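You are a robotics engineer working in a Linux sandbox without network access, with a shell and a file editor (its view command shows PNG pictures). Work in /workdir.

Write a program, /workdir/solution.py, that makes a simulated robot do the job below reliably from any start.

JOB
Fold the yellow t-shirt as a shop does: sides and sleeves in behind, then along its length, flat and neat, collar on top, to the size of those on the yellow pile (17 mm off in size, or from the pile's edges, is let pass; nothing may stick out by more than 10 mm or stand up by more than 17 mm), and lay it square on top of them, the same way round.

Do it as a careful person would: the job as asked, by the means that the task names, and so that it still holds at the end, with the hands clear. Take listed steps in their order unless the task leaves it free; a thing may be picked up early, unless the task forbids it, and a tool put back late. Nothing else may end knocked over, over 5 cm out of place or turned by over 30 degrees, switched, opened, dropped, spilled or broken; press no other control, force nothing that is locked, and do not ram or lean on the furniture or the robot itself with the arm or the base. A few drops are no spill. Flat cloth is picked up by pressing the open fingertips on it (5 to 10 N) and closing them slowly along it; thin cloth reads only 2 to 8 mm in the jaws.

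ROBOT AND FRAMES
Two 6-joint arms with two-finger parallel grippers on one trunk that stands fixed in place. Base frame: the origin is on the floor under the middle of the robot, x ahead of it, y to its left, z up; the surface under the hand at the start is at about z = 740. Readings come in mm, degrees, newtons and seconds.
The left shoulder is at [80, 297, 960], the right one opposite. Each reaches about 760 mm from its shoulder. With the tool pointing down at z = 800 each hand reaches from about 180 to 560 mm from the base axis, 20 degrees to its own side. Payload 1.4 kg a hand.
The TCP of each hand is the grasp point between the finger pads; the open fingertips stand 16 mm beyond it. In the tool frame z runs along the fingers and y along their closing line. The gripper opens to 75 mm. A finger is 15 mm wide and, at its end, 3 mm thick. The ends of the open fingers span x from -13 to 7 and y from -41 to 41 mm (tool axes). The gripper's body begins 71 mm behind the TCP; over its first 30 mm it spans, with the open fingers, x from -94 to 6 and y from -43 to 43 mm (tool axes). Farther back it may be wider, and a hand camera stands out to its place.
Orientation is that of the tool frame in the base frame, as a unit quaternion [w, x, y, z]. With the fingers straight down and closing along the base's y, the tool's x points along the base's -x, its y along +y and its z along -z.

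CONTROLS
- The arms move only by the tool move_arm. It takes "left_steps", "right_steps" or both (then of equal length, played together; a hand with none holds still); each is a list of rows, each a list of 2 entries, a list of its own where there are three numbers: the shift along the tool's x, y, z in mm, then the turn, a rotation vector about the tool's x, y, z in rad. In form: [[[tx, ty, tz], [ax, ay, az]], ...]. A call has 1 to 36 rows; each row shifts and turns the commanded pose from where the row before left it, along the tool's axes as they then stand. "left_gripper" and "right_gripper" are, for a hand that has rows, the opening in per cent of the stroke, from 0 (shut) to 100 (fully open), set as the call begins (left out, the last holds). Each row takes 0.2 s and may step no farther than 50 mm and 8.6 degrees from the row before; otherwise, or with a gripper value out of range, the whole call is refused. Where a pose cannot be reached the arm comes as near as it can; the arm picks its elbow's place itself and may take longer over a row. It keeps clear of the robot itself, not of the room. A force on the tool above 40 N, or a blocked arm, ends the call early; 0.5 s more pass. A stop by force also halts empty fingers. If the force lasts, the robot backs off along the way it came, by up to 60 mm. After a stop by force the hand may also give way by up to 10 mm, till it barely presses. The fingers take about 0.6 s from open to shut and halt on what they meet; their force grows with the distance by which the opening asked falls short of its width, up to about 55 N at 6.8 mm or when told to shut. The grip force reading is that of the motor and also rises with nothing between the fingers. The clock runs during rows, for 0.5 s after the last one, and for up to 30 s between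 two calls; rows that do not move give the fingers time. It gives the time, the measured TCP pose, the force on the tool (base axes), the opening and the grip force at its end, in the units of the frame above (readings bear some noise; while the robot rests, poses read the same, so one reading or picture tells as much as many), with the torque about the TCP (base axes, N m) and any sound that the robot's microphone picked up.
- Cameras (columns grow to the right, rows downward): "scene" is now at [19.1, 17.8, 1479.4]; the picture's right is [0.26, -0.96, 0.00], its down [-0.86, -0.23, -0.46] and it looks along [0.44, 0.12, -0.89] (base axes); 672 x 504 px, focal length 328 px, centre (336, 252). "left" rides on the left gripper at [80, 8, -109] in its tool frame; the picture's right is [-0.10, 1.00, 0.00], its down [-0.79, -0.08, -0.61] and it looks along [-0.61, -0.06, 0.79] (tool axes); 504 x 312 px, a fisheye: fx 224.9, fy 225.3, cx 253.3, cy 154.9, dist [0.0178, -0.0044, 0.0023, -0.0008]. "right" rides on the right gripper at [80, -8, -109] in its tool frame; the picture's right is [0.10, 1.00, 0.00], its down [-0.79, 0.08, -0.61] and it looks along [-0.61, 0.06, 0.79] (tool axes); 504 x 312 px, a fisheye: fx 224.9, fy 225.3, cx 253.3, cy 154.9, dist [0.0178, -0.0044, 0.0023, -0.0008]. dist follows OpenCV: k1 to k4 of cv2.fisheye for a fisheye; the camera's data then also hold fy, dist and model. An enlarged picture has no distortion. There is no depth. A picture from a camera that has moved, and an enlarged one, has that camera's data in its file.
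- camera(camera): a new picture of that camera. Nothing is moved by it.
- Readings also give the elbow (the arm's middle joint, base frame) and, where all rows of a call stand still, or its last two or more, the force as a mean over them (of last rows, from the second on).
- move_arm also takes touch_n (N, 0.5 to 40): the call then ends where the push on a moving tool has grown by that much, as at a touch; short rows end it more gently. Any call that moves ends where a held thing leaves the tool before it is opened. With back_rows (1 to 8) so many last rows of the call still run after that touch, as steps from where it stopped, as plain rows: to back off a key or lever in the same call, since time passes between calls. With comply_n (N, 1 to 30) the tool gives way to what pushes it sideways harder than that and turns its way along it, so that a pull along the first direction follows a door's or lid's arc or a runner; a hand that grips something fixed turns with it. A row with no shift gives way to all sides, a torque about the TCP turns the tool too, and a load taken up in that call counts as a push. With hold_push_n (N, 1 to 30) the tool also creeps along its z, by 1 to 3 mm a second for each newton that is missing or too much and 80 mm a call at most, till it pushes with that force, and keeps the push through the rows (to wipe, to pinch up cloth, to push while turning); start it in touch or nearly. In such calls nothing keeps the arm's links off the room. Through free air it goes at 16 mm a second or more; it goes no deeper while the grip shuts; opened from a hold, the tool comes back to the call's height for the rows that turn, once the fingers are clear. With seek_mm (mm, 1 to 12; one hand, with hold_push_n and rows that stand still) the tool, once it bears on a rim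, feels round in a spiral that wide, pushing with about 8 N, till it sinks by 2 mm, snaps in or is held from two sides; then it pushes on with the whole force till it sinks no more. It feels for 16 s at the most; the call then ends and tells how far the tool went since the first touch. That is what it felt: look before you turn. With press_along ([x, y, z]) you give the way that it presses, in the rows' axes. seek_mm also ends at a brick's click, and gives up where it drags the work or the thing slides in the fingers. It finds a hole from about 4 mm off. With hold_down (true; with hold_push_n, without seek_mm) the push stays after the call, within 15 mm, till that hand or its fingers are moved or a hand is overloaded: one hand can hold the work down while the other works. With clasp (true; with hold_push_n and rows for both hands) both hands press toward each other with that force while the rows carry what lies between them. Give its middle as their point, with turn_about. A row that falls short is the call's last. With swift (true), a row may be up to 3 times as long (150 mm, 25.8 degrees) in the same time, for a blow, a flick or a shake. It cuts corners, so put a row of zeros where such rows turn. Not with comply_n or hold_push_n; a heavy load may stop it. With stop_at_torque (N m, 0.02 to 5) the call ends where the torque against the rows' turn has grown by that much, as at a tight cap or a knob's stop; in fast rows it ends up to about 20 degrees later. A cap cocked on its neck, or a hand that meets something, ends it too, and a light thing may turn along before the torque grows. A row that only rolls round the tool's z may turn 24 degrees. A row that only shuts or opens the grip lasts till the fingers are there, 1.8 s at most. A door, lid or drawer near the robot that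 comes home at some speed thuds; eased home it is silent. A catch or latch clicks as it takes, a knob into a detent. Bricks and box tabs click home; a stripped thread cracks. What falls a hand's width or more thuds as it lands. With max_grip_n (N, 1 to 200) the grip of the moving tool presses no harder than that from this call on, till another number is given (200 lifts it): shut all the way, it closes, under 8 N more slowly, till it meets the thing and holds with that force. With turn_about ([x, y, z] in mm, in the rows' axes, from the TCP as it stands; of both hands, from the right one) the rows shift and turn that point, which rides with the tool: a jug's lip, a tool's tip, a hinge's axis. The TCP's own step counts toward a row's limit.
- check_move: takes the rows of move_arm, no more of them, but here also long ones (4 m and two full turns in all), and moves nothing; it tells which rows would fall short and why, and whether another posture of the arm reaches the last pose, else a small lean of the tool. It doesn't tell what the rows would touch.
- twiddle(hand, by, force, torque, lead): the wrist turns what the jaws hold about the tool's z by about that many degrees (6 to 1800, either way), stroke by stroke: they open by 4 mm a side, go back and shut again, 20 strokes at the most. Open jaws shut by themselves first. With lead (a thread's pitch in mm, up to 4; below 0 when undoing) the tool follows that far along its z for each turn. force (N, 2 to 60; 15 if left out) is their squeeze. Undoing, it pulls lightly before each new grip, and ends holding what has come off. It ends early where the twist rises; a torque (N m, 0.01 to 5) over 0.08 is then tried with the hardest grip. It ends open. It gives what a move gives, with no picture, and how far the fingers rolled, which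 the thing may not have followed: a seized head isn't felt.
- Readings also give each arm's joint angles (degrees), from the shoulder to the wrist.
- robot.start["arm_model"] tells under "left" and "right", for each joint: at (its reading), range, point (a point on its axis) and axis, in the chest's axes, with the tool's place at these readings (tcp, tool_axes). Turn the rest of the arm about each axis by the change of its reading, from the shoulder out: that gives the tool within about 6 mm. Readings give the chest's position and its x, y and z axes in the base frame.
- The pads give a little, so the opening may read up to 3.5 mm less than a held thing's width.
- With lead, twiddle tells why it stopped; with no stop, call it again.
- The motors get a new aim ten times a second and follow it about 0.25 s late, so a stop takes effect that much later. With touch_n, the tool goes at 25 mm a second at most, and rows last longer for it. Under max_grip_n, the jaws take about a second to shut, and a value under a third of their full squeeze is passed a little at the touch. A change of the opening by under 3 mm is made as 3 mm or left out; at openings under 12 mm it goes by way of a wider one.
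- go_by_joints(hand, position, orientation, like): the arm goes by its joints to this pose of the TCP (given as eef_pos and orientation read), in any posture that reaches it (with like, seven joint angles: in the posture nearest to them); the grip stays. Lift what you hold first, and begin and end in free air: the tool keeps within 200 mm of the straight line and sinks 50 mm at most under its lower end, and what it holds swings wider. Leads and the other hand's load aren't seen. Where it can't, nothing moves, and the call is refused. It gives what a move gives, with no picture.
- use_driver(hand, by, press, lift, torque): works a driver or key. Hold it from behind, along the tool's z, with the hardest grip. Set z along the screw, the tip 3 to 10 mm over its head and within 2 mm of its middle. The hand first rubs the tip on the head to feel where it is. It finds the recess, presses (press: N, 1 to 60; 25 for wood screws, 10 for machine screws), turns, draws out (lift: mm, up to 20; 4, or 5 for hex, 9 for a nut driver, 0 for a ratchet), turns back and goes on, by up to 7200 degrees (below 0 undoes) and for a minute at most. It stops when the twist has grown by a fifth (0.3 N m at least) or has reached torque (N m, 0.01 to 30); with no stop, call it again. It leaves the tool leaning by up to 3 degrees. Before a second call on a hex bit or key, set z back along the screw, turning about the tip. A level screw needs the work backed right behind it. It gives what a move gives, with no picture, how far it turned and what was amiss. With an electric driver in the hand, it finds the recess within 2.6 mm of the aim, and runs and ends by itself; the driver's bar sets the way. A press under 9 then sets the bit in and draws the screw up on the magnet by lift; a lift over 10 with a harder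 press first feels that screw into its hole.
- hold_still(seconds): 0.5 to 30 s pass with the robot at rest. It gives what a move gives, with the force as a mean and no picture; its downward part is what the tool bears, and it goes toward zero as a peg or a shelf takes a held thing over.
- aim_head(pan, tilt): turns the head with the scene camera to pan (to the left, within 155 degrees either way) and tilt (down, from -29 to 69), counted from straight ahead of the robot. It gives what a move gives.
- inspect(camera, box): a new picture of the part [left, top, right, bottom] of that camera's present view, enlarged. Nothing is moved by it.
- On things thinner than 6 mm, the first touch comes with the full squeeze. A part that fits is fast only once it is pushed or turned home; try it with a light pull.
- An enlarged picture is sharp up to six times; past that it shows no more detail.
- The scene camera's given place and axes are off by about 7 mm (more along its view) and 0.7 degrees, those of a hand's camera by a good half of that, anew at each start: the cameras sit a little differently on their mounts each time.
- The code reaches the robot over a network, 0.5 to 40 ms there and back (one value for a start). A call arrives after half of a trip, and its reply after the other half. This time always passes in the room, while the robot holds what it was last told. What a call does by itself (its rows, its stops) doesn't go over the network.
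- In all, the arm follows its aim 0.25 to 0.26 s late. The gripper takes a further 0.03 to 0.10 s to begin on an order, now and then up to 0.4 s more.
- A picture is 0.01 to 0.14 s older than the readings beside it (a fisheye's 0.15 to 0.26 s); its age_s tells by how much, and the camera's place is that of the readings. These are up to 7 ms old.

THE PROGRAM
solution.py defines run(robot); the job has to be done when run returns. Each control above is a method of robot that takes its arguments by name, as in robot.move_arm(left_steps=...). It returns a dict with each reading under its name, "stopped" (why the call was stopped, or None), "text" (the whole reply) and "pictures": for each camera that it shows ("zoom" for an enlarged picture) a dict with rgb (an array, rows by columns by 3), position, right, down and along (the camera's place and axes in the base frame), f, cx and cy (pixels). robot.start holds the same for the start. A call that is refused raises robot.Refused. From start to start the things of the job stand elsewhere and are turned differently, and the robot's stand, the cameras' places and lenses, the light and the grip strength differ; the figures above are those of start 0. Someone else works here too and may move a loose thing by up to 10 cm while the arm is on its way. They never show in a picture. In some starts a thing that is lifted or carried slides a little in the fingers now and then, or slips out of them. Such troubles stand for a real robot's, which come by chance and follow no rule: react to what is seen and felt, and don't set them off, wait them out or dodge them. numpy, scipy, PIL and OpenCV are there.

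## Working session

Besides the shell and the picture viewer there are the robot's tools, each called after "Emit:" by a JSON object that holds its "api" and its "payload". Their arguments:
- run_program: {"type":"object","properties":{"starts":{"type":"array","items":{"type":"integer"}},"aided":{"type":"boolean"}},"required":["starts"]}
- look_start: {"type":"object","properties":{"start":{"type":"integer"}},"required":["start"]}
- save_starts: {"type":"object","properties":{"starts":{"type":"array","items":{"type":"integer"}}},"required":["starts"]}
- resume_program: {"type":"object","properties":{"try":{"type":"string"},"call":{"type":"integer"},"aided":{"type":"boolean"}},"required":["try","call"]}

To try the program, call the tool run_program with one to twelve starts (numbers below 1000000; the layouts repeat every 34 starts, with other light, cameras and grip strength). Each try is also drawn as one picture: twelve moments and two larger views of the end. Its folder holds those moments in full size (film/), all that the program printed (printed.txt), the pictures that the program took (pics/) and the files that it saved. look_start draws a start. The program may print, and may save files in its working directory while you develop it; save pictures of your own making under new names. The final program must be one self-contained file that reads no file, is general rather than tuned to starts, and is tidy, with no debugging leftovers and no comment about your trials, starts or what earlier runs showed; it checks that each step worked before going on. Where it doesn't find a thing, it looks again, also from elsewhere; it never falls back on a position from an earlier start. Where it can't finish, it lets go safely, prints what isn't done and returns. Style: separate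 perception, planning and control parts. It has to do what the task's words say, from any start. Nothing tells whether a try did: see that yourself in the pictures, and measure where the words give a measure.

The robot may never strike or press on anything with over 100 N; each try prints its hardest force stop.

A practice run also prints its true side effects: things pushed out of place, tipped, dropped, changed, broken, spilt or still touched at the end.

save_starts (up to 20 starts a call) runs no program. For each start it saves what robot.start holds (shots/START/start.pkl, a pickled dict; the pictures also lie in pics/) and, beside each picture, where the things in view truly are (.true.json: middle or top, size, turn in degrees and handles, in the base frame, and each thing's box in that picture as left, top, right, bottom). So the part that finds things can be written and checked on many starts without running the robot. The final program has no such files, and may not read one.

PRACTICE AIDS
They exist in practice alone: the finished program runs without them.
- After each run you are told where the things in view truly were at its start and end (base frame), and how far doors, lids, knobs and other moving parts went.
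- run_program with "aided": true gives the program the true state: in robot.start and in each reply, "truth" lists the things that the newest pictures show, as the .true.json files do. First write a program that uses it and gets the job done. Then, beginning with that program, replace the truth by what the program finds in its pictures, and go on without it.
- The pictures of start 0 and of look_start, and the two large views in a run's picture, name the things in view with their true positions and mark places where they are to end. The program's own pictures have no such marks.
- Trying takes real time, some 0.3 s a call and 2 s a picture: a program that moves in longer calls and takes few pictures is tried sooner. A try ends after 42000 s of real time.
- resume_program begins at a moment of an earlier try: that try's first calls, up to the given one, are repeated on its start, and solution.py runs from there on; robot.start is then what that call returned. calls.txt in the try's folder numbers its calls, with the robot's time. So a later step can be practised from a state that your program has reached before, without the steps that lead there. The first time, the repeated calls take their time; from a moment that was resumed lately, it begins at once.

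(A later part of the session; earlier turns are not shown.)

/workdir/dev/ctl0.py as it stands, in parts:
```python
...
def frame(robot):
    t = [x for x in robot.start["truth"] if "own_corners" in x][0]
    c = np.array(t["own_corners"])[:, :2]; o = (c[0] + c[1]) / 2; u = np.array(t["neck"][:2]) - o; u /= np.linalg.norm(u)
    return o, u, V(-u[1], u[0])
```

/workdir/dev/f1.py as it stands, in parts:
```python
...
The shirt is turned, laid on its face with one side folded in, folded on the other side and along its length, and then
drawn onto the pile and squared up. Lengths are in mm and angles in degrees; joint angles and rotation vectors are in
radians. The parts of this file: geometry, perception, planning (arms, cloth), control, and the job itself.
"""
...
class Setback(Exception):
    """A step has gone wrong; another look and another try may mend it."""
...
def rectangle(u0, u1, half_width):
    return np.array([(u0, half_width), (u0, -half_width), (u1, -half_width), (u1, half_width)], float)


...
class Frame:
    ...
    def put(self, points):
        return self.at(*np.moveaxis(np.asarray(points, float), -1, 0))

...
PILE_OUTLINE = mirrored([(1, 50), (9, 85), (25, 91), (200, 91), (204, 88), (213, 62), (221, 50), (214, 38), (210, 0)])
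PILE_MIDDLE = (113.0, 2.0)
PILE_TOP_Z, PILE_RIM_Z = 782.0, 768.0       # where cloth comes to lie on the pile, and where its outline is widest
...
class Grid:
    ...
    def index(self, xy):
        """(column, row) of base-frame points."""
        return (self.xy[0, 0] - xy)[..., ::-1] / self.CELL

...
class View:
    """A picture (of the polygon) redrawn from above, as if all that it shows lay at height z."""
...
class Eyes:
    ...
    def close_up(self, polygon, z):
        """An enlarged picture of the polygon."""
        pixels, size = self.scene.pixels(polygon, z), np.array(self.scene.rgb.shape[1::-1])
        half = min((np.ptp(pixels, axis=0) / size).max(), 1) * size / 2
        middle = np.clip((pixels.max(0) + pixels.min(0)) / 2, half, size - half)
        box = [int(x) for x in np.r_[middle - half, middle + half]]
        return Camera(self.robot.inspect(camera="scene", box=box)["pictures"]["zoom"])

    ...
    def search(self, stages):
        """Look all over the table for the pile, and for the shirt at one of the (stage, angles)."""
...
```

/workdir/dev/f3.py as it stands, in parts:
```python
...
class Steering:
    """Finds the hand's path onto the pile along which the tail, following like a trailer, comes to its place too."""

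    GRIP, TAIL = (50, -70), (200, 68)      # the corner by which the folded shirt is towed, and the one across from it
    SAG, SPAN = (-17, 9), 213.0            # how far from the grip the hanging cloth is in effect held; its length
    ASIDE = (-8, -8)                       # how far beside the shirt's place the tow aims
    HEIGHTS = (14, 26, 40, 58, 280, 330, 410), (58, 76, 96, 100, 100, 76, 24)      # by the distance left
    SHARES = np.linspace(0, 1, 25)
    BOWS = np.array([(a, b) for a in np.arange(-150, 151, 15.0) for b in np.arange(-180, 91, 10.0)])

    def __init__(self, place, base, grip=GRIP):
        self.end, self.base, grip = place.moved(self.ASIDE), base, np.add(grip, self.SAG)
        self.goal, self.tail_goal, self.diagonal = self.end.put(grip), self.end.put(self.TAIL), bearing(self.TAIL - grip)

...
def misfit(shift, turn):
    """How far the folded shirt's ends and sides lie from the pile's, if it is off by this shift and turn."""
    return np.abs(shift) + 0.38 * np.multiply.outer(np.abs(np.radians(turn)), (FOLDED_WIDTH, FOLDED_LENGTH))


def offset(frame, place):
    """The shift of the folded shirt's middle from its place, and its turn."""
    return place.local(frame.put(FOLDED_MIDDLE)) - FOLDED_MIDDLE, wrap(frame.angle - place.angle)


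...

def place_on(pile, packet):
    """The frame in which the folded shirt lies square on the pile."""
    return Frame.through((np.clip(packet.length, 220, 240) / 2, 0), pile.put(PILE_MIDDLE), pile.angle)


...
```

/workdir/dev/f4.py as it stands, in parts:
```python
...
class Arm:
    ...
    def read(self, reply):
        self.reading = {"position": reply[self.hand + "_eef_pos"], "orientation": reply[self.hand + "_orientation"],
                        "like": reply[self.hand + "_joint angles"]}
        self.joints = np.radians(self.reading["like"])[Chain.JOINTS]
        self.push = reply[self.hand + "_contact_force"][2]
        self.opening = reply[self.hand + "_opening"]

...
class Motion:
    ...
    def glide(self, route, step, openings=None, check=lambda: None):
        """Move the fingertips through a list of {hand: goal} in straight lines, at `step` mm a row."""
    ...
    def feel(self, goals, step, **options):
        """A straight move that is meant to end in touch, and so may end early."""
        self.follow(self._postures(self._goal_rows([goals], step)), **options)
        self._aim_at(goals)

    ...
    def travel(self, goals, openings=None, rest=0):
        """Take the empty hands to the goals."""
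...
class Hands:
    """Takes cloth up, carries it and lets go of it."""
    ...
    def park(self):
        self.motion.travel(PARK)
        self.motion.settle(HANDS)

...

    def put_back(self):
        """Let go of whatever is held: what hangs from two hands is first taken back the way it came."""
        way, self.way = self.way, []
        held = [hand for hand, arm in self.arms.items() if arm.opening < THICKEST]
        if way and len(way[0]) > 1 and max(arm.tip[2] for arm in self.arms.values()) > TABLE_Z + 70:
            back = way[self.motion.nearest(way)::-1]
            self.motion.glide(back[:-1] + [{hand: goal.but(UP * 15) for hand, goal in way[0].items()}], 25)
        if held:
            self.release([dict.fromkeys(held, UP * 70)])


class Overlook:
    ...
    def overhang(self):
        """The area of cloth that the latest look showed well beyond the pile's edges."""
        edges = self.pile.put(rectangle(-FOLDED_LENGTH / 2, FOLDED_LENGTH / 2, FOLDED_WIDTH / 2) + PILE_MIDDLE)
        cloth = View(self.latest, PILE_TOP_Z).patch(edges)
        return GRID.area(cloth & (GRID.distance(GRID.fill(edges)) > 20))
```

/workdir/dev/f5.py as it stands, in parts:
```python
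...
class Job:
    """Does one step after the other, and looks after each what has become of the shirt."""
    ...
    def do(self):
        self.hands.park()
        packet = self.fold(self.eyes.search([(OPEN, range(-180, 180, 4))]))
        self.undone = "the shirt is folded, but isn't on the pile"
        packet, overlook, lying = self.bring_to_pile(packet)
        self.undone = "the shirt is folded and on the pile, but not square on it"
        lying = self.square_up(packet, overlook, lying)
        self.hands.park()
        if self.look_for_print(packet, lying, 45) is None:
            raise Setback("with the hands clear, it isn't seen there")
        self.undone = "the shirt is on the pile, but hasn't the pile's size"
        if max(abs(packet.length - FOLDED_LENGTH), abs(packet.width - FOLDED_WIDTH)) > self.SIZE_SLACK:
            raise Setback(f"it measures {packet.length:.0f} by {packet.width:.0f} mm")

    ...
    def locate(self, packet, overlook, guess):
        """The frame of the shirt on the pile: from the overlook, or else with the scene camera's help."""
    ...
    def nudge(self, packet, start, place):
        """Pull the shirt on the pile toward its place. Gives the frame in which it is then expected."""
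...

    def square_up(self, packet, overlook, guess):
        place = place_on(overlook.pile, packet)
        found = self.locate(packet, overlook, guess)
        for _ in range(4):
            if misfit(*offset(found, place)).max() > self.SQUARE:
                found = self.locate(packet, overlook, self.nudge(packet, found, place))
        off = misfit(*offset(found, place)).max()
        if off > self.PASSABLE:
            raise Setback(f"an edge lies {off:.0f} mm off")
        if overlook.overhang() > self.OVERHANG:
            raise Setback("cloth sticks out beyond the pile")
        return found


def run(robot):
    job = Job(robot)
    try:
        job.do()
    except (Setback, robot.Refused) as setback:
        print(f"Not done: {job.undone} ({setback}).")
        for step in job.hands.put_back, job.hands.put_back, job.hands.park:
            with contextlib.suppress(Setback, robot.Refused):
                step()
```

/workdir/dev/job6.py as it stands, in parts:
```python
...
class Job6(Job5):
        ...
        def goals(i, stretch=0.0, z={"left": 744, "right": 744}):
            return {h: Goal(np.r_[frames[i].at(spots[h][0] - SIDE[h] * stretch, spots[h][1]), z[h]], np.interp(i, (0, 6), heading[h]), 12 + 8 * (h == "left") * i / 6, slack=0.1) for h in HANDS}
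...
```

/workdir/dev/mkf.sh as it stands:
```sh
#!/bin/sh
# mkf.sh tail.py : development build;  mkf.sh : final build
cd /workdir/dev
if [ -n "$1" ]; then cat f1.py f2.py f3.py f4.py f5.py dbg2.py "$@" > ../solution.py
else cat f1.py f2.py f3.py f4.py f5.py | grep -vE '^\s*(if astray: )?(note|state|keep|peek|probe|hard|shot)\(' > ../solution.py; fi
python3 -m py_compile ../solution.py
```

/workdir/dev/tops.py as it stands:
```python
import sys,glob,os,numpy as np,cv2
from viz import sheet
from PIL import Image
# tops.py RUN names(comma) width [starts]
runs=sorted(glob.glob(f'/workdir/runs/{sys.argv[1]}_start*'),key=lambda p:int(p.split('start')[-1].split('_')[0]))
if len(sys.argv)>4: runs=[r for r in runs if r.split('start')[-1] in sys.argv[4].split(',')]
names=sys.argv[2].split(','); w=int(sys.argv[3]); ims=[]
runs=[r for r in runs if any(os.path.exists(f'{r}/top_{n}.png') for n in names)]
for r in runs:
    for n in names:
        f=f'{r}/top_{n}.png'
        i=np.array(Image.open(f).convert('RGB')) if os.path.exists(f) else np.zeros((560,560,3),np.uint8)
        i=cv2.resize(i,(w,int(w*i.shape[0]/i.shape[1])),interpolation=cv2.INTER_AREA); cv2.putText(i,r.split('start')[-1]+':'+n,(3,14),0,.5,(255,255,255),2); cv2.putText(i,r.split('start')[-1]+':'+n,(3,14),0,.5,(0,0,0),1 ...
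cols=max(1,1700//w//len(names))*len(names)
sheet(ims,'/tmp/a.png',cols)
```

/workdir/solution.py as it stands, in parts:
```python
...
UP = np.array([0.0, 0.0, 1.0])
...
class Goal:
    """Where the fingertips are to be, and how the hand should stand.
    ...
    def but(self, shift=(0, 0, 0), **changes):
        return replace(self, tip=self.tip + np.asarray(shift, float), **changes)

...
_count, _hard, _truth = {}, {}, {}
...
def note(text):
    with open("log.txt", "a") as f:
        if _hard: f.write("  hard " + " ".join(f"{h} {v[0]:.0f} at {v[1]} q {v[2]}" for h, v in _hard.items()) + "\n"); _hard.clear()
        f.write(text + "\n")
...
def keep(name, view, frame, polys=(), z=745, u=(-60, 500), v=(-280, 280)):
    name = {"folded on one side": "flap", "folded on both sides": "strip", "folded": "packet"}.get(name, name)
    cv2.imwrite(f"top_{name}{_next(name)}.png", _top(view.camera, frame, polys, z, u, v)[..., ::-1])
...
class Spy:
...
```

View /tmp/a.png

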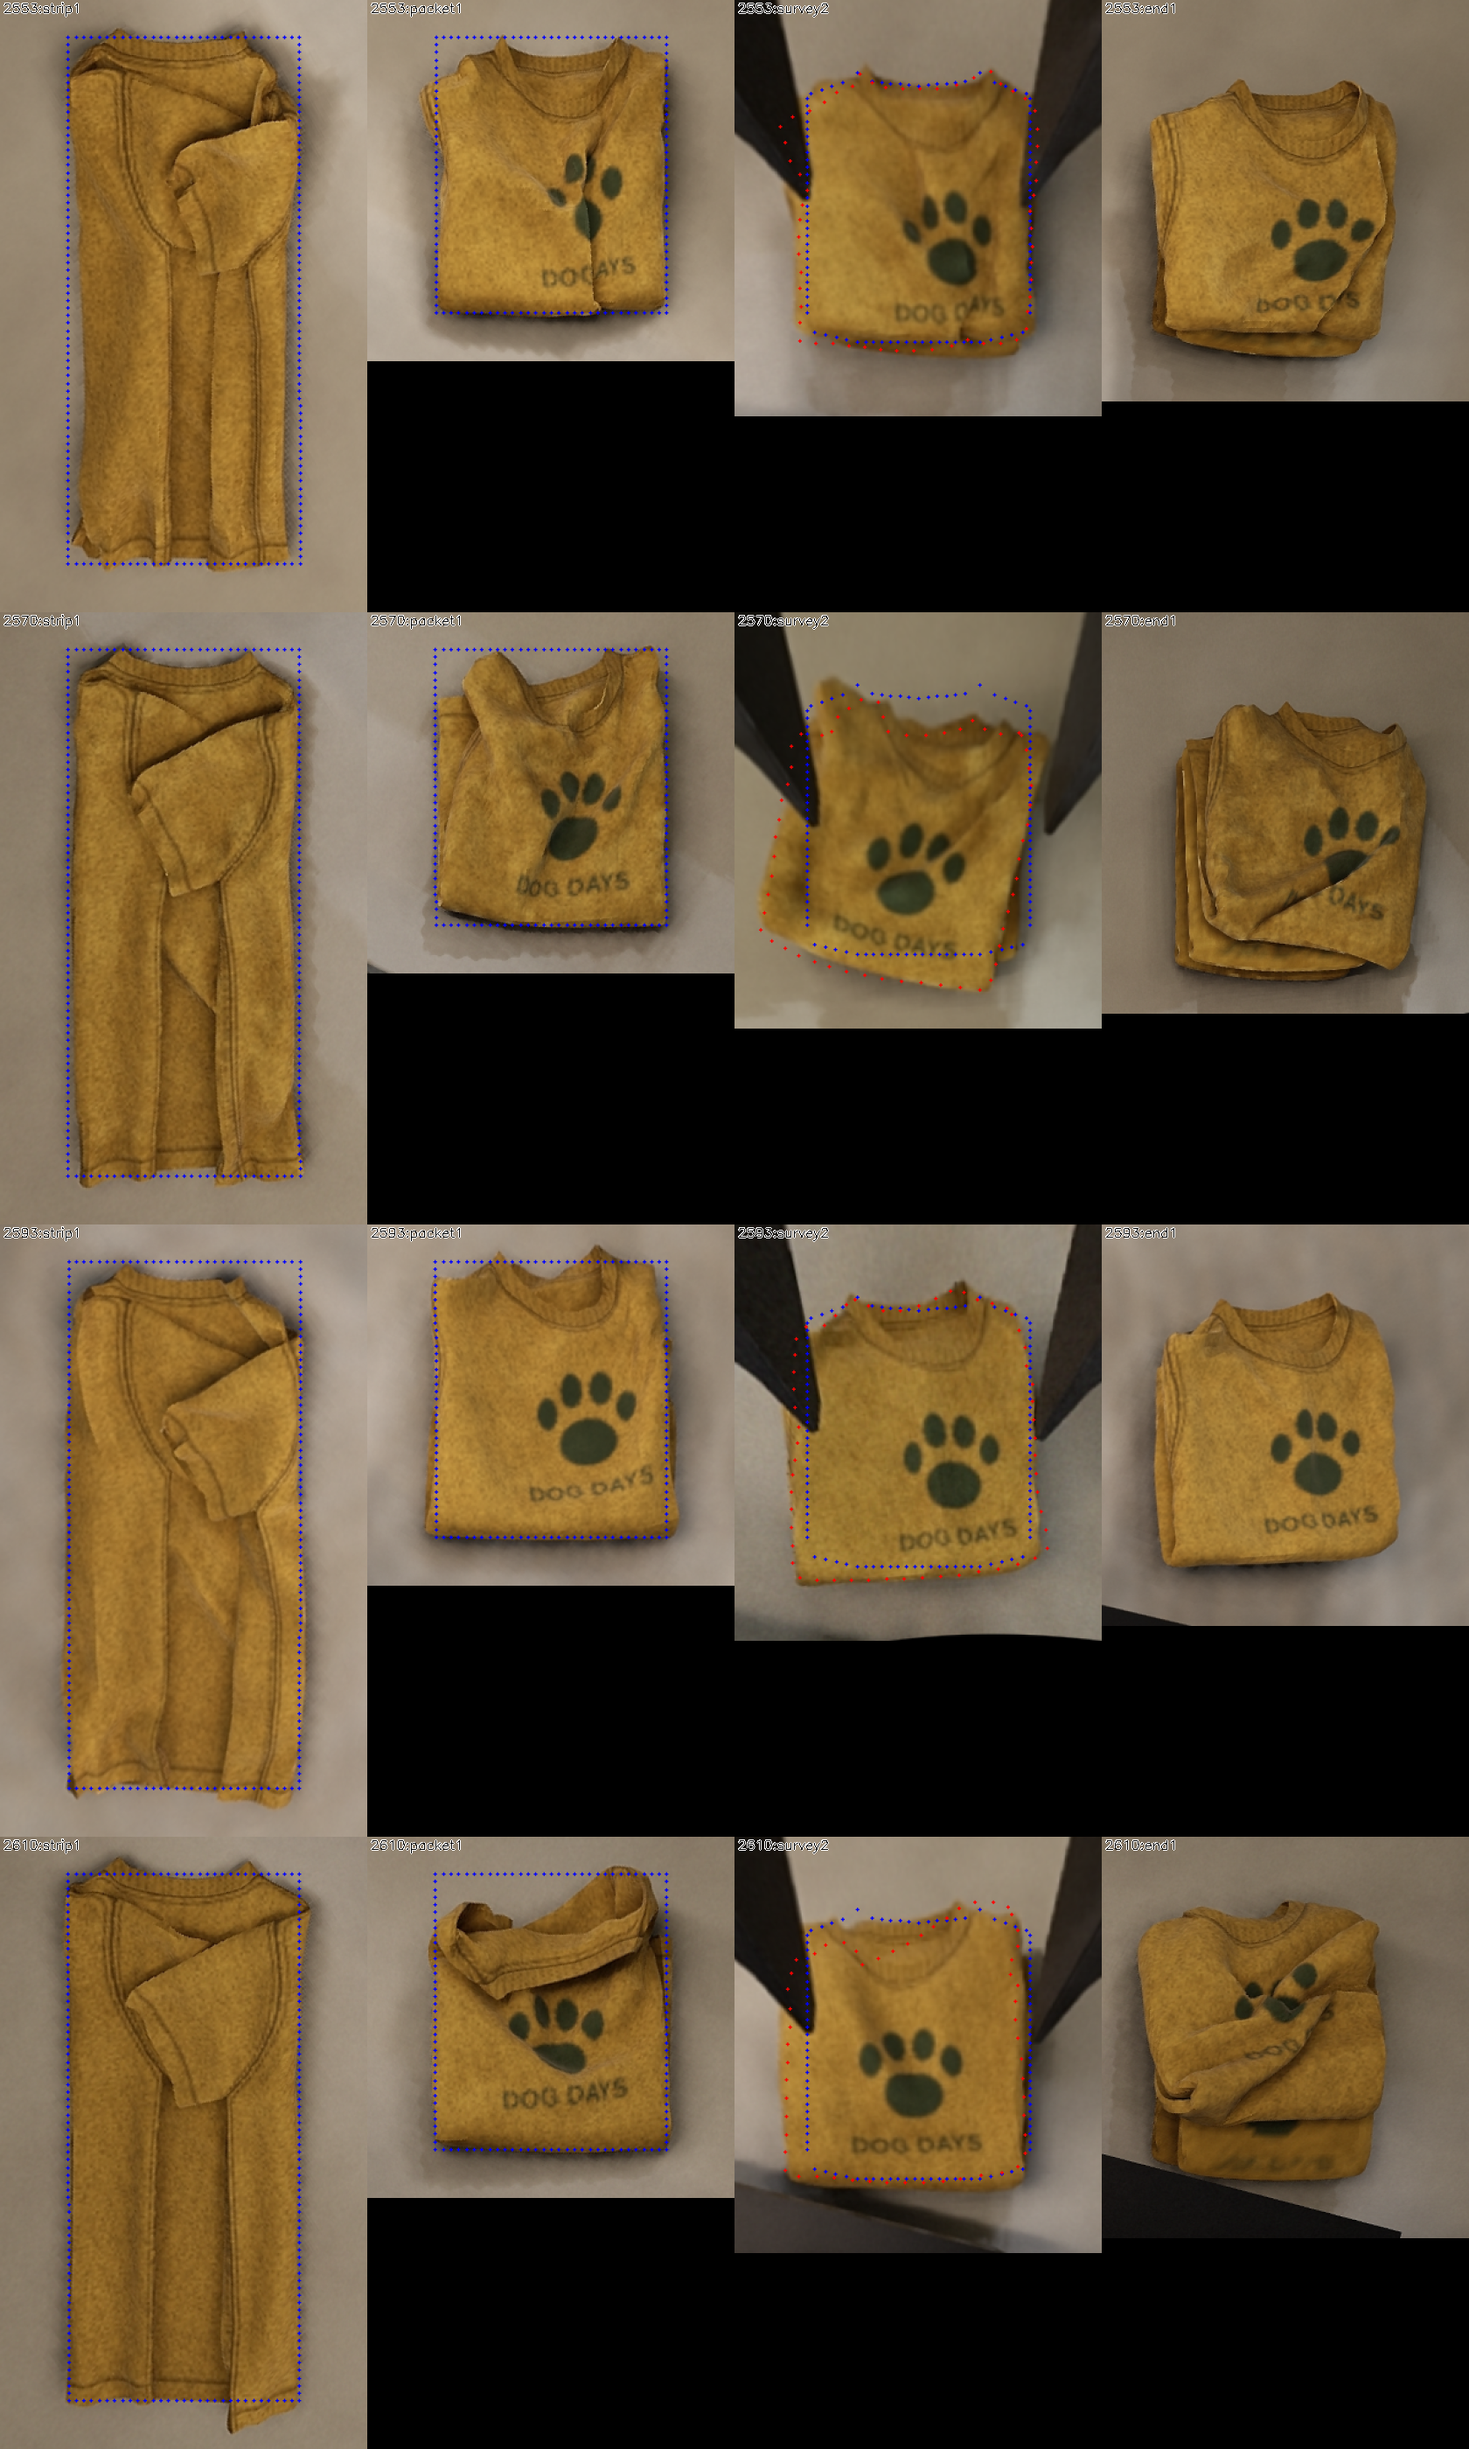

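```bash
cd /workdir/runs; for r in 037_start* ; do echo "== $r"; grep -E "landed|MISSED|far edge|ridges|^folded on both|^folded on one|^open" $r/log.txt | awk '/^folded on both/{print; exit} {print}' | sed -e 's/array//g' | cut -c1-190; done | head -150
```

```text
== 037_start2553
open: shift [-0.8  2.2] -1.2 share 1.00 strain 0.2 at [465.8 -26.6] 10.8
  landed {'left': (([ 2.1, -4. , -1.3]), 1.9, 9.0), 'right': (([-4.3, -1.7,  0.9]), 2.7, 10.0)}
  MISSED ['left']
  landed {'left': (([ 1. , -6.5, -0.5]), 3.0, 9.7)}
open: shift [29.2 -4.1] 0.6 share 0.96 strain 1.1 at [471.2 135.7] -83.4
  landed {'left': (([-3.7, -0.4, -0.7]), 2.5, 12.0), 'right': (([ 2.5,  0. , -1.3]), 3.0, 8.7)}
  MISSED ['left']
  landed {'left': (([-2.9, -0.5, -0.5]), 3.6, 10.5)}
folded on one side: shift [-17.5  11.4] -1.0 share 0.97 strain 1.0 at [547.7  77.1] -136.0
  ridges 25 R 97
  landed {'left': (([ 7.8, -4.1, -3.6]), 3.0, 11.7), 'right': (([ 2.6, -4. , -3.7]), 2.5, 10.9)}
  far edge moved [-9. -8. -8. -6. -6. -4. -5. -3.]
  far edge moved [-9. -8. -8. -6. -6. -4. -5. -3.]
folded on both sides: at [670.6 273.7] -130.2 shift [-10.1 -38.1] 7.0 left [80. 84. 81. 80. 81. 83. 85. 88. 91.] right [-84. -80. -81. -81. -82. -82. -84. -90. -92.] end 433 width 166 [381. 
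== 037_start2557
open: shift [-5.7 -0.8] -0.4 share 1.00 strain 0.2 at [412.5 -14. ] 3.6
  landed {'left': (([ 1.4, -5.6, -2.2]), 2.8, 8.9), 'right': (([-8.8, -2.3, -1.3]), 3.1, 9.0)}
open: shift [13.7  0.6] 0.4 share 0.88 strain 1.3 at [473.4 151.6] -83.6
  landed {'left': (([-2.6, -0.4, -2. ]), 3.1, 9.7), 'right': (([-1.1, -0.2,  0.3]), 3.1, 9.2)}
folded on one side: shift [-5.8 -2.8] -0.3 share 1.00 strain 0.6 at [531.4  76.9] -135.3
  ridges 6 R 135
  landed {'left': (([ 5.6, -1.3, -6.2]), 2.4, 8.7), 'right': (([ 3.5, -2.7,  0.8]), 2.4, 10.6)}
  far edge moved [ -6.  -9. -10. -10. -10. -11. -13. -15. -16. -17.]
  far edge moved [ -6.  -9. -10. -10. -10. -11. -13. -15. -16. -17.]
folded on both sides: at [662.5 257.9] -132.3 shift [ -6.1 -31.6] 4.4 left [97. 96. 95. 94. 93. 90. 90. 89. 88.] right [-99. -99. -95. -92. -91. -90. -89. -91. -95.] end 442 width 184 [417. 
== 037_start2562
open: shift [-1.2  5.2] -1.7 share 1.00 strain 0.2 at [453.7  87.4] 22.3
  landed {'left': (([ 1.8, -2.5,  0.1]), 2.0, 11.5), 'right': (([3.1, 3.1, 1.6]), 2.0, 9.6)}
  MISSED ['left']
  landed {'left': (([10.9, -9.1,  0.5]), 3.0, 11.6)}
open: shift [  2.8 -10.6] 3.0 share 0.88 strain 1.3 at [471.1 162.6] -81.0
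  landed {'left': (([-7.6, -1.3,  0.1]), 2.8, 9.7), 'right': (([-3.9, -3.8, -0.7]), 3.0, 6.9)}
folded on one side: shift [-12.4 -14.1] 0.8 share 1.00 strain 0.5 at [530.9  86.6] -134.2
  ridges 0 R 144
  landed {'left': (([ 2.4,  0.5, -1.4]), 2.5, 9.4), 'right': (([ 6.8, -1.9, -2.1]), 2.5, 11.2)}
  far edge moved [-11. -11. -10. -11. -10. -12. -10. -10. -11. -10.]
  far edge moved [-11. -11. -10. -11. -10. -12. -10. -10. -11. -10.]
folded on both sides: at [674.4 245.7] -134.5 shift [ -1.  -14.3] 1.9 left [89. 92. 94. 94. 93. 91. 90. 88. 91.] right [-94. -94. -94. -92. -91. -91. -89. -90. -91.] end 439 width 183 [423. 
== 037_start2568
open: shift [-3.8  0.8] -0.1 share 1.00 strain 0.2 at [486.7  93.8] -16.1
  landed {'left': (([ 0.5,  1.4, -0.8]), 3.4, 11.2), 'right': (([-6.5, -0.4, -1.7]), 3.1, 6.8)}
open: shift [17.   6.2] -0.7 share 0.98 strain 0.9 at [492.2 148.5] -84.7
  landed {'left': (([-7.7,  1.3, -0.8]), 3.4, 10.1), 'right': (([ 0.9, -2.5, -0.1]), 3.1, 8.9)}
folded on one side: shift [ 5.8 -9.7] 1.3 share 0.99 strain 0.7 at [522.6  69.3] -133.7
  ridges 13 R 128
  landed {'left': (([ 4.2, -1.8, -4.5]), 3.1, 9.8), 'right': (([5.5, 2.3, 0.2]), 2.7, 9.0)}
  far edge moved [-3. -1. -1.  1.  1. -2.  0. -2. -4. -4.]
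  far edge moved [-3. -1. -1.  1.  1. -2.  0. -2. -4. -4.]
folded on both sides: at [663.1 233.7] -133.5 shift [-2.7 -5.1] 1.9 left [92. 94. 94. 93. 93. 91. 91. 89. 92.] right [-94. -94. -94. -94. -93. -91. -89. -90. -92.] end 443 width 184 [423. 43
== 037_start2570
open: shift [ 5.1 -4.4] 1.6 share 1.00 strain 0.2 at [506.7  32.6] 13.6
  landed {'left': (([-4.1, -1.4, -0.2]), 3.2, 12.1), 'right': (([-2.9, -2.8, -1.9]), 2.3, 7.7)}
open: shift [15.8  9.4] 2.8 share 0.82 strain 0.9 at [511.5 151.7] -81.2
  landed {'left': (([-8.1, -0.5, -1.1]), 3.0, 11.7), 'right': (([ 4.3,  3.2, -3.8]), 3.0, 11.1)}
folded on one side: shift [  3.3 -14.8] 2.6 share 1.00 strain 0.5 at [524.3  71.3] -132.4
  ridges 13 R 128
  landed {'left': (([ 5.3, -3.9, -4.6]), 3.2, 8.7), 'right': (([ 1.4, -4.6, -4.5]), 2.3, 11.4)}
  far edge moved [-10.  -8.  -8.  -9.  -8.  -8.  -9.  -9. -11. -11.]
  far edge moved [-10.  -8.  -8.  -9.  -8.  -8.  -9.  -9. -11. -11.]
folded on both sides: at [660.9 243.9] -133.5 shift [ -6.4 -11.1] 0.8 left [83. 87. 89. 89. 90. 91. 90. 88. 89.] right [-96. -89. -89. -89. -88. -86. -85. -90. -91.] end 428 width 178 [401. 
== 037_start2580
open: shift [ 0.7 -2.2] 1.1 share 1.00 strain 0.2 at [502.6 134.6] 5.1
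  landed {'left': (([-3.8, -1.3, -0.9]), 3.2, 11.7), 'right': (([-0.1,  3.1, -1.1]), 2.9, 9.3)}
open: shift [ 8.2 -1.2] 2.5 share 0.84 strain 1.1 at [499. 158.] -81.5
  landed {'left': (([-9.8, -2.2, -2.4]), 3.2, 12.7), 'right': (([-1.1, -0.1, -4.1]), 2.9, 6.7)}
folded on one side: shift [-0.1 -3.5] -0.2 share 1.00 strain 0.9 at [527.1  73.1] -135.2
  ridges 12 R 129
  landed {'left': (([11.1, -2.7, -5.5]), 2.7, 9.6), 'right': (([ 5.2, -0.2, -5.8]), 2.9, 8.1)}
  far edge moved [-5. -3. -4. -4. -5. -5. -6. -6. -9. -8.]
  far edge moved [-5. -3. -4. -4. -5. -5. -6. -6. -9. -8.]
folded on both sides: at [660.5 242.9] -133.0 shift [  1.5 -13.1] 2.3 left [102.  94.  89.  85.  83.  85.  92.  93.  88.] right [-91. -89. -87. -88. -88. -89. -87. -88. -91.] end 424 width 1
== 037_start2588
open: shift [2.  6.2] -1.8 share 1.00 strain 0.3 at [432.   53.9] 6.2
  landed {'left': (([-1.1, -0.4, -0.8]), 2.4, 7.6), 'right': (([-5.6, -2.5, -1.3]), 2.7, 10.2)}
  MISSED ['left']
  landed {'left': (([-3.4,  1.3, -0.3]), 3.0, 5.2)}
open: shift [25.2  1.3] -0.1 share 0.87 strain 1.3 at [473.7 140.1] -84.1
  landed {'left': (([-4. , -1.1, -2.4]), 3.0, 11.5), 'right': (([ 2.6, -1. , -0.2]), 2.7, 10.3)}
folded on one side: shift [-7.  -0.5] 0.2 share 1.00 strain 0.8 at [535.1  74.8] -134.8
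  ridges 12 R 129
  landed {'left': (([-0.1, -3.7, -6.3]), 2.7, 9.2), 'right': (([ 4. , -6.3, -1.2]), 2.4, 7.6)}
  far edge moved [-13. -11. -10. -11.  -9.  -9. -10.  -9. -10. -13.]
  far edge moved [-13. -11. -10. -11.  -9.  -9. -10.  -9. -10. -13.]
folded on both sides: at [666.4 267.2] -131.7 shift [-13.5 -29.3] 3.4 left [83. 82. 86. 88. 88. 90. 88. 88. 85.] right [-92. -87. -88. -86. -84. -85. -84. -90. -90.] end 427 width 174 [397. 
== 037_start2593
open: shift [2.2 0.8] -1.2 share 1.00 strain 0.2 at [463.6  68.6] 18.8
  landed {'left': (([-3. , -0.4,  0.2]), 2.0, 12.4), 'right': (([-3.5,  3.3, -4.9]), 2.3, 9.7)}
  MISSED ['left']
  landed {'left': (([ 0.6,  1.3, -0. ]), 2.3, 14.2)}
  MISSED ['left']
  landed {'left': (([ 4.1, -4.5,  0.2]), 2.5, 11.2)}
open: shift [ 6.9 -9. ] 3.0 share 0.85 strain 1.3 at [473.  158.7] -81.0
  landed {'left': (([-9.3, -2.6, -1.5]), 2.0, 10.5), 'right': (([ 2.2,  0.5, -5.7]), 2.9, 10.8)}
  MISSED ['left']
  landed {'left': (([-6.3, -0.5, -1. ]), 3.6, 12.1)}
folded on one side: shift [-12.    9.7] -1.6 share 0.98 strain 0.9 at [541.1  75.9] -136.6
  ridges 25 R 114
  landed {'left': (([ 6.3, -1. , -2.3]), 2.3, 7.9), 'right': (([ 2.8,  1.8, -3.8]), 2.3, 10.6)}
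  far edge moved [ -4.  -3.  -8.  -9.  -9. -11. -11. -12.]
  far edge moved [ -4.  -3.  -8.  -9.  -9. -11. -11. -12.]
folded on both sides: at [681.4 243.8] -135.9 shift [ -3.8 -23.8] 2.7 left [92. 95. 99. 96. 95. 95. 94. 93. 92.] right [-88. -95. -98. -98. -96. -94. -91. -93. -95.] end 424 width 190 [374. 
== 037_start2598
open: shift [-2.1  3.5] -1.0 share 1.00 strain 0.2 at [464.    2.3] -13.0
  landed {'left': (([-3.1,  1.2, -0.7]), 3.7, 9.4), 'right': (([-0.6, -0.8,  1.3]), 3.0, 11.6)}
open: shift [24.2 -0.6] -0.4 share 1.00 strain 0.8 at [470.6 140.7] -84.4
  landed {'left': (([-7.4, -0.9, -0.3]), 2.5, 11.9), 'right': (([-0.5, -0.5, -0.7]), 3.2, 7.9)}
  MISSED ['left']
  landed {'left': (([-7.4, -2.3, -0.1]), 3.5, 13.6)}
folded on one side: shift [-1.2  3.6] -0.9 share 1.00 strain 0.5 at [531.1  70.6] -135.9
  ridges 7 R 134
  landed {'left': (([ 3.9, -2.7, -4.7]), 2.3, 7.7), 'right': (([ 1.3, -0.4, -2.1]), 2.5, 10.0)}
  far edge moved [ -9.  -7.  -8.  -7.  -8. -10. -14. -16.]
  far edge moved [ -9.  -7.  -8.  -7.  -8. -10. -14. -16.]
folded on both sides: at [682.2 226.8] -138.5 shift [-3.7 -2.7] -1.0 left [94. 91. 94. 92. 89. 89. 87. 88. 88.] right [-92. -92. -92. -92. -91. -89. -88. -86. -91.] end 429 width 180 [406. 4
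== 037_start2608
open: shift [-6.5 -0.9] 1.0 share 1.00 strain 0.3 at [519.1 110.3] 9.0
  landed {'left': (([ 1.5, -1.6,  1.3]), 2.9, 11.3), 'right': (([5.8, 6.5, 2.3]), 2.5, 9.2)}
open: shift [16.3  9.2] -0.2 share 1.00 strain 1.4 at [500.2 149.7] -84.2
  landed {'left': (([-5.1, -1.6,  0.4]), 2.9, 11.7), 'right': (([ 2.3, -0.3,  2.1]), 3.0, 8.8)}
folded on one side: shift [-11.4  -2. ] -0.2 share 1.00 strain 0.5 at [536.2  80. ] -135.2
  ridges 0 R 143
  landed {'left': (([-1.5, -0.6,  3. ]), 2.4, 8.5), 'right': (([ 2.5, -4.9, -0.1]), 2.6, 7.9)}
  far edge moved [-11.  -9.  -9.  -7.  -6.  -7.  -8.  -8.  -8. -11.]
  far edge moved [-11.  -9.  -9.  -7.  -6.  -7.  -8.  -8.  -8. -11.]
folded on both sides: at [674.7 244. ] -133.0 shift [  2.5 -12.3] 1.9 left [98. 91. 96. 96. 96. 94. 92. 90. 89.] right [-103.  -96.  -95.  -94.  -93.  -90.  -90.  -91.  -93.] end 440 width 1
== 037_start2610
open: shift [-2.3  2.3] -0.1 share 1.00 strain 0.2 at [415.7  44.9] -0.1
  landed {'left': (([ 7.3, -5.2, -1.1]), 3.1, 10.3), 'right': (([-4.3,  2. ,  0.8]), 3.4, 9.6)}
open: shift [17.3  7.3] -0.6 share 0.87 strain 1.4 at [476.8 148.3] -84.6
  landed {'left': (([-2.8, -1.3, -0.4]), 3.1, 13.1), 'right': (([-2.5, -1.2,  0.1]), 3.4, 7.2)}
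folded on one side: shift [-11.1  -2.7] -0.4 share 1.00 strain 0.4 at [534.9  80.7] -135.4
  ridges 0 R 142
  landed {'left': (([-1.2, -1.6, -3.7]), 2.9, 8.9), 'right': (([ 0.6, -2.7, -0.7]), 2.1, 8.3)}
  far edge moved [-15. -16. -15. -14. -13. -12. -11.  -9.  -8.  -6.]
  far edge moved [-15. -16. -15. -14. -13. -12. -11.  -9.  -8.  -6.]
folded on both sides: at [670.8 250.2] -133.9 shift [ -0.6 -20. ] 2.1 left [94. 93. 92. 92. 92. 91. 92. 93. 95.] right [-91. -93. -92. -92. -93. -91. -90. -93. -95.] end 439 width 185 [415. 
== 037_start2616
open: shift [-0.8 -5.5] 1.0 share 1.00 strain 0.2 at [496.1  57.5] 21.0
  landed {'left': (([ 3.3, -6.3,  0.4]), 4.0, 5.4), 'right': (([ 3. ,  4.8, -0.1]), 3.0, 3.3)}
open: shift [22.5 -7.5] 1.7 share 0.88 strain 1.2 at [491.4 142.6] -82.3
  landed {'left': (([-6.6, -0.7, -1.5]), 2.6, 12.0), 'right': (([ 0.6,  1.1, -2.1]), 3.3, 9.1)}
folded on one side: shift [-11.2 -13.4] 2.2 share 1.00 strain 0.8 at [534.5  81.5] -132.8
  ridges 24 R 117
  landed {'left': (([10. , -3.5, -2.9]), 3.0, 8.8), 'right': (([ 3.9,  2.8, -2.8]), 2.0, 10.7)}
  far edge moved [-13. -10.  -8.  -7.  -5.  -8.  -5.  -6.  -7. -11.]
  far edge moved [-13. -10.  -8.  -7.  -5.  -8.  -5.  -6.  -7. -11.]
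folded on both sides: at [665.2 264.2] -131.4 shift [-10.3 -20.9] 4.0 left [90. 87. 86. 87. 89. 89. 88. 88. 90.] right [-91. -87. -88. -88. -88. -86. -86. -89. -92.] end 433 width 176 [405. 
```

```bash
cd /workdir/dev; python3 tops.py 037 open2,flap1 400 2553,2593,2598,2616,2562,2610
```

```text
(no output)
```

View /tmp/a.png

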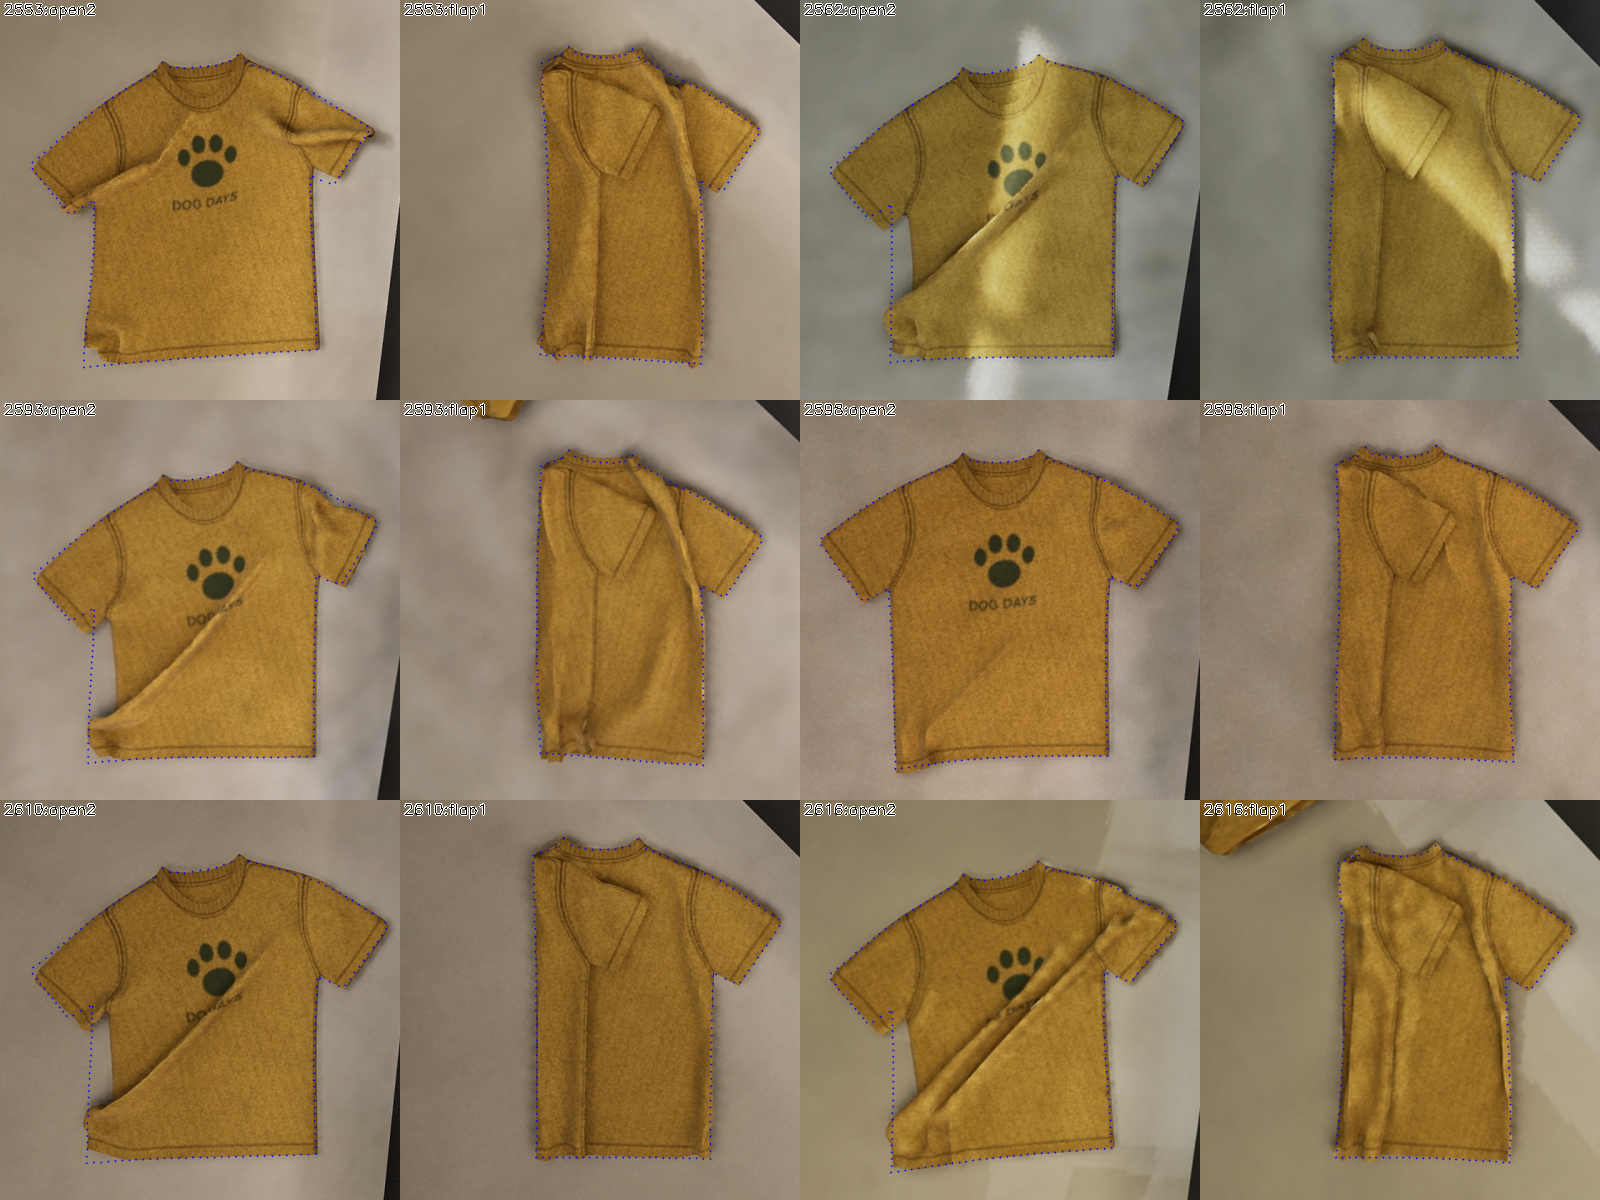

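```bash
cd /workdir/dev; cat > t83.py <<'E'
import re,glob,sys,numpy as np
np.set_printoptions(precision=1,suppress=True,linewidth=200)
A=[]
for run in sys.argv[1].split(','):
  for d in sorted(glob.glob(f'/workdir/runs/{run}_start*')):
    try: L=open(d+'/log.txt').read().split('\n')
    except: continue
    stop=[i for i,l in enumerate(L) if l.startswith('EXP stroke')]; L=L[:stop[0]-2] if stop else L
    for k in [i for i,l in enumerate(L) if l.startswith('SURVEY')]:
        sv=eval(L[k][7:].split(' misfit')[0].replace('array','')) if ',' in L[k] else None
        if abs(sv[0][0])>16 or abs(sv[0][1])>16 or abs(sv[1])>6: continue
        t=[l for l in L[:k] if 'TRUTH' in l][-1]; S=[l for l in L[:k] if 'SLAB top' in l]
        row=[*sv[0],sv[1]]
        for s in S[-1],S[0]:
            c,yaw,_=eval(s.split('top ')[1]); a=np.radians(yaw); R=np.array([[np.cos(a),np.sin(a)],[-np.sin(a),np.cos(a)]])
            co=np.array(eval(re.search(r'corners (\[\[.*?\]\])',t).group(1)))[:,:2]; lo=(co-c[:2])@R.T
            v=np.sort(lo[:,1]); u=np.sort(lo[:,0]); row+=[u[:2].mean(),u[2:].mean(),v[:2].mean(),v[2:].mean(),v[0],v[3]]
        A.append(row)
A=np.array(A); print(len(A)); print('survey',A[:,:3].mean(0))
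for n,o in ('final slab',3),('first slab',9):
    print(n,'fold,collar,right,left,minv,maxv minus survey'); D=A[:,o:o+6]-A[:,[0,0,1,1,1,1]]; print(D.mean(0),D.std(0), 'median',np.median(D,0))
E
python3 t83.py 036,037; python3 t83.py 033,035
```

```text
31
survey [-2.9 -1.9  0.1]
final slab fold,collar,right,left,minv,maxv minus survey
[-103.5   94.9  -89.8   97.1  -94.4  103.9] [6.2 7.1 4.3 7.2 5.7 9.1] median [-104.5   94.8  -88.8   95.3  -93.8  102.8]
first slab fold,collar,right,left,minv,maxv minus survey
[-104.4   94.   -91.    95.9  -95.8  102.2] [5.2 7.1 4.1 5.9 5.2 7.1] median [-104.9   94.8  -90.7   95.3  -96.7  102.3]
26
survey [ 0.2  2.9 -1. ]
final slab fold,collar,right,left,minv,maxv minus survey
[-106.7   93.1  -88.1   93.8  -93.8   99.4] [4.4 6.  8.5 4.8 7.6 8.6] median [-107.4   93.4  -89.7   93.4  -93.6   98.6]
first slab fold,collar,right,left,minv,maxv minus survey
[-106.7   93.1  -88.5   93.4  -94.1   99.1] [4.4 5.9 8.4 4.8 7.5 8.5] median [-107.2   94.1  -89.7   93.4  -93.9   98.4]
```

```bash
cd /workdir/dev; for i in 1 2 3 4 5; do cp f$i.py f${i}_037.py; done
python3 - <<'E'
import re
def sub(f,a,b):
    s=open(f).read(); assert s.count(a)==1,(f,a,s.count(a)); open(f,'w').write(s.replace(a,b))
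sub('f1.py',"PILE_MIDDLE = (113.0, 2.0)","PILE_MIDDLE = (113.0, -1.0)")
sub('f3.py',"ASIDE = (-8, -8) ","ASIDE = (-8, -7) ")
sub('f3.py','''def place_on(pile, packet):''','''def plan_pats(frame):
    """Where the fingertips press the shirt on the pile flat: along its folded sides, which stand up most."""
    spots = (105, 64), (45, 64), (155, 62), (195, 62), (195, -62), (150, -64), (95, -64), (40, -64)
    return [Goal(np.r_[frame.put(spot), PILE_TOP_Z + 7], frame.angle, 5, slack=0.3, floor=PILE_TOP_Z + 36)
            for spot in spots]


def place_on(pile, packet):''')
sub('f4.py','''    def put_back(self):''','''    def pat(self, goals):
        """Press straight down at each of the goals, with the right hand."""
        self.motion.travel({"right": goals[0].but(UP * 68)}, {"right": 20.0})
        for goal in goals:
            self.motion.glide([{"right": goal.but(UP * 48)}], 28)
            self.motion.feel({"right": goal}, 16)
            self.motion.glide([{"right": goal.but(UP * 48)}], 24)

    def put_back(self):''')
s=open('f5.py').read(); a=s.index('    def square_up'); b=s.index('\n\ndef run(robot)')
s=s[:a]+'''    def square_up(self, packet, overlook, guess):
        """Nudge the shirt into its place and pat it flat. Gives the frame in which it is then seen."""
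        place = place_on(overlook.pile, packet)
        found = self.locate(packet, overlook, guess)
        for nudges in 4, 2:
            for _ in range(nudges):
                if misfit(*offset(found, place)).max() > self.SQUARE:
                    found = self.locate(packet, overlook, self.nudge(packet, found, place))
            self.hands.pat(plan_pats(found))
            found = self.locate(packet, overlook, found)
            off = misfit(*offset(found, place)).max()
            if off <= self.PASSABLE:
                return found
        raise Setback(f"an edge lies {off:.0f} mm off")
'''+s[b:]
s=s.replace('''        lying = self.square_up(packet, overlook, lying)
        self.hands.park()
''','''        lying = self.square_up(packet, overlook, lying)
        if overlook.overhang() > self.OVERHANG:
            raise Setback("cloth sticks out beyond the pile")
        self.hands.park()
''')
open('f5.py','w').write(s)
sub('f1.py',"drawn onto the pile and squared up. Lengths are in mm and angles in degrees; joint angles and rotation vectors are in\nradians. The parts of this file: geometry, perception, planning (arms, cloth), control, and the job itself.",
 "drawn onto the pile, squared up and patted flat. Lengths are in mm and angles in degrees; joint angles and rotation\nvectors are in radians. The parts of this file: geometry, perception, planning (arms, cloth), control, and the job.")
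E
cp d4.py d4_037.py
cat > d4.py <<'E'


_pat = Hands.pat
def pat(self, goals):
    note(f"EXP before pats: top {_truth.get('shirt', {}).get('top_z', 782) - 782}")
    _pat(self, goals)
Hands.pat = pat
_square_up = Job.square_up
def square_up(self, packet, overlook, guess):
    try:
        found = _square_up(self, packet, overlook, guess)
        note(f"OVERHANG {overlook.overhang():.0f} top {_truth.get('shirt', {}).get('top_z', 782) - 782}")
        return found
    finally:
        self.hands.park()
        place = place_on(overlook.pile, packet)
        keep("end", View(self.eyes.close_up(place.put(rectangle(-60, 290, 170)), 800), 800), place, [], z=800, u=(-60, 290), v=(-160, 160))
Job.square_up = square_up
_run = run
def run(robot):
    _run(Spy(robot))
E
sh mkf.sh; cd ..; wc solution.py; awk 'length>120{print FILENAME": "FNR": "length": "$0}' solution.py; python3 -m pyflakes solution.py 2>&1 | head; grep -nE "\b(note|state|keep|peek|probe|hard|shot)\b" solution.py
```

```text
  2059  12511 105714 solution.py
solution.py: 785: 121:         yield from zip((end - UP * TIP_HALF_WIDTH * abs(tool[2, 0]) - goal.tip) / 0.3, cross(axes, end - points).T / 0.3)
solution.py: 803: 121:         """Pairs of a weighted miss and its slope: of the joints' limits, and the gaps to the trunk and the other arm."""
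solution.py: 1102: 121:             goals[hand] = replace(pinch.goal, tip=tip, heading=pinch.goal.heading + wrap(frame.angle - self.start.angle),
solution.py: 1152: 122:         return {"right": Goal(np.r_[xy, z], heading, hold.stance.lean, -self.side * tilt, floor=self.ground + 16, firm=1)}
solution.py: 1177: 127:         return [self._holding(hold, frame.put(grip), height, frame.angle, self.tilt) for frame, height in zip(frames, heights)]
solution.py: 1197: 121:         self.goal, self.tail_goal, self.diagonal = self.end.put(grip), self.end.put(self.TAIL), bearing(self.TAIL - grip)
solution.py: 1356: 122:     """Pulls on the pile: at which side and where, how they shift and turn the shirt, and the risk that they crease it."""
solution.py: 1358: 122:     side, at, slant, length = np.reshape(np.meshgrid((1, -1), range(50, 171, 10), np.linspace(0, 1, 5), lengths), (4, -1))
solution.py: 1649: 125:         return np.argmin([sum(np.linalg.norm(goal.tip - self.arms[hand].tip) for hand, goal in row.items()) for row in rows])
solution.py: 1708: 121:             if all(self._arrive(self._swing({hand: ends[hand] for hand in hands}), openings, rest * (hands is order[-1]))
solution.py: 1783: 129:         shut, scoops = dict.fromkeys(pinches, 0.0), [np.linalg.norm(0 if p.scoop is None else p.scoop) for p in pinches.values()]
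solution.py: 1787: 126:         self.motion.feel({hand: self.arms[hand].goal.but(pinch.scoop) for hand, pinch in pinches.items()}, max(scoops) / rows,
solution.py: 1794: 124:             self.motion.glide([{hand: pinch.goal.but(UP * (26 + 10 * pinch.thick)) for hand, pinch in pinches.items()}], 15,
solution.py: 1820: 130:         self.motion.glide([{hand: self.arms[hand].goal.but(shift, slack=0.5) for hand, shift in row.items()} for row in away], 19)
python3.13: No module named pyflakes
846:        """How hard it is to meet these goals one after the other."""
1230:        """How hard it is to tow the shirt from this frame."""
```

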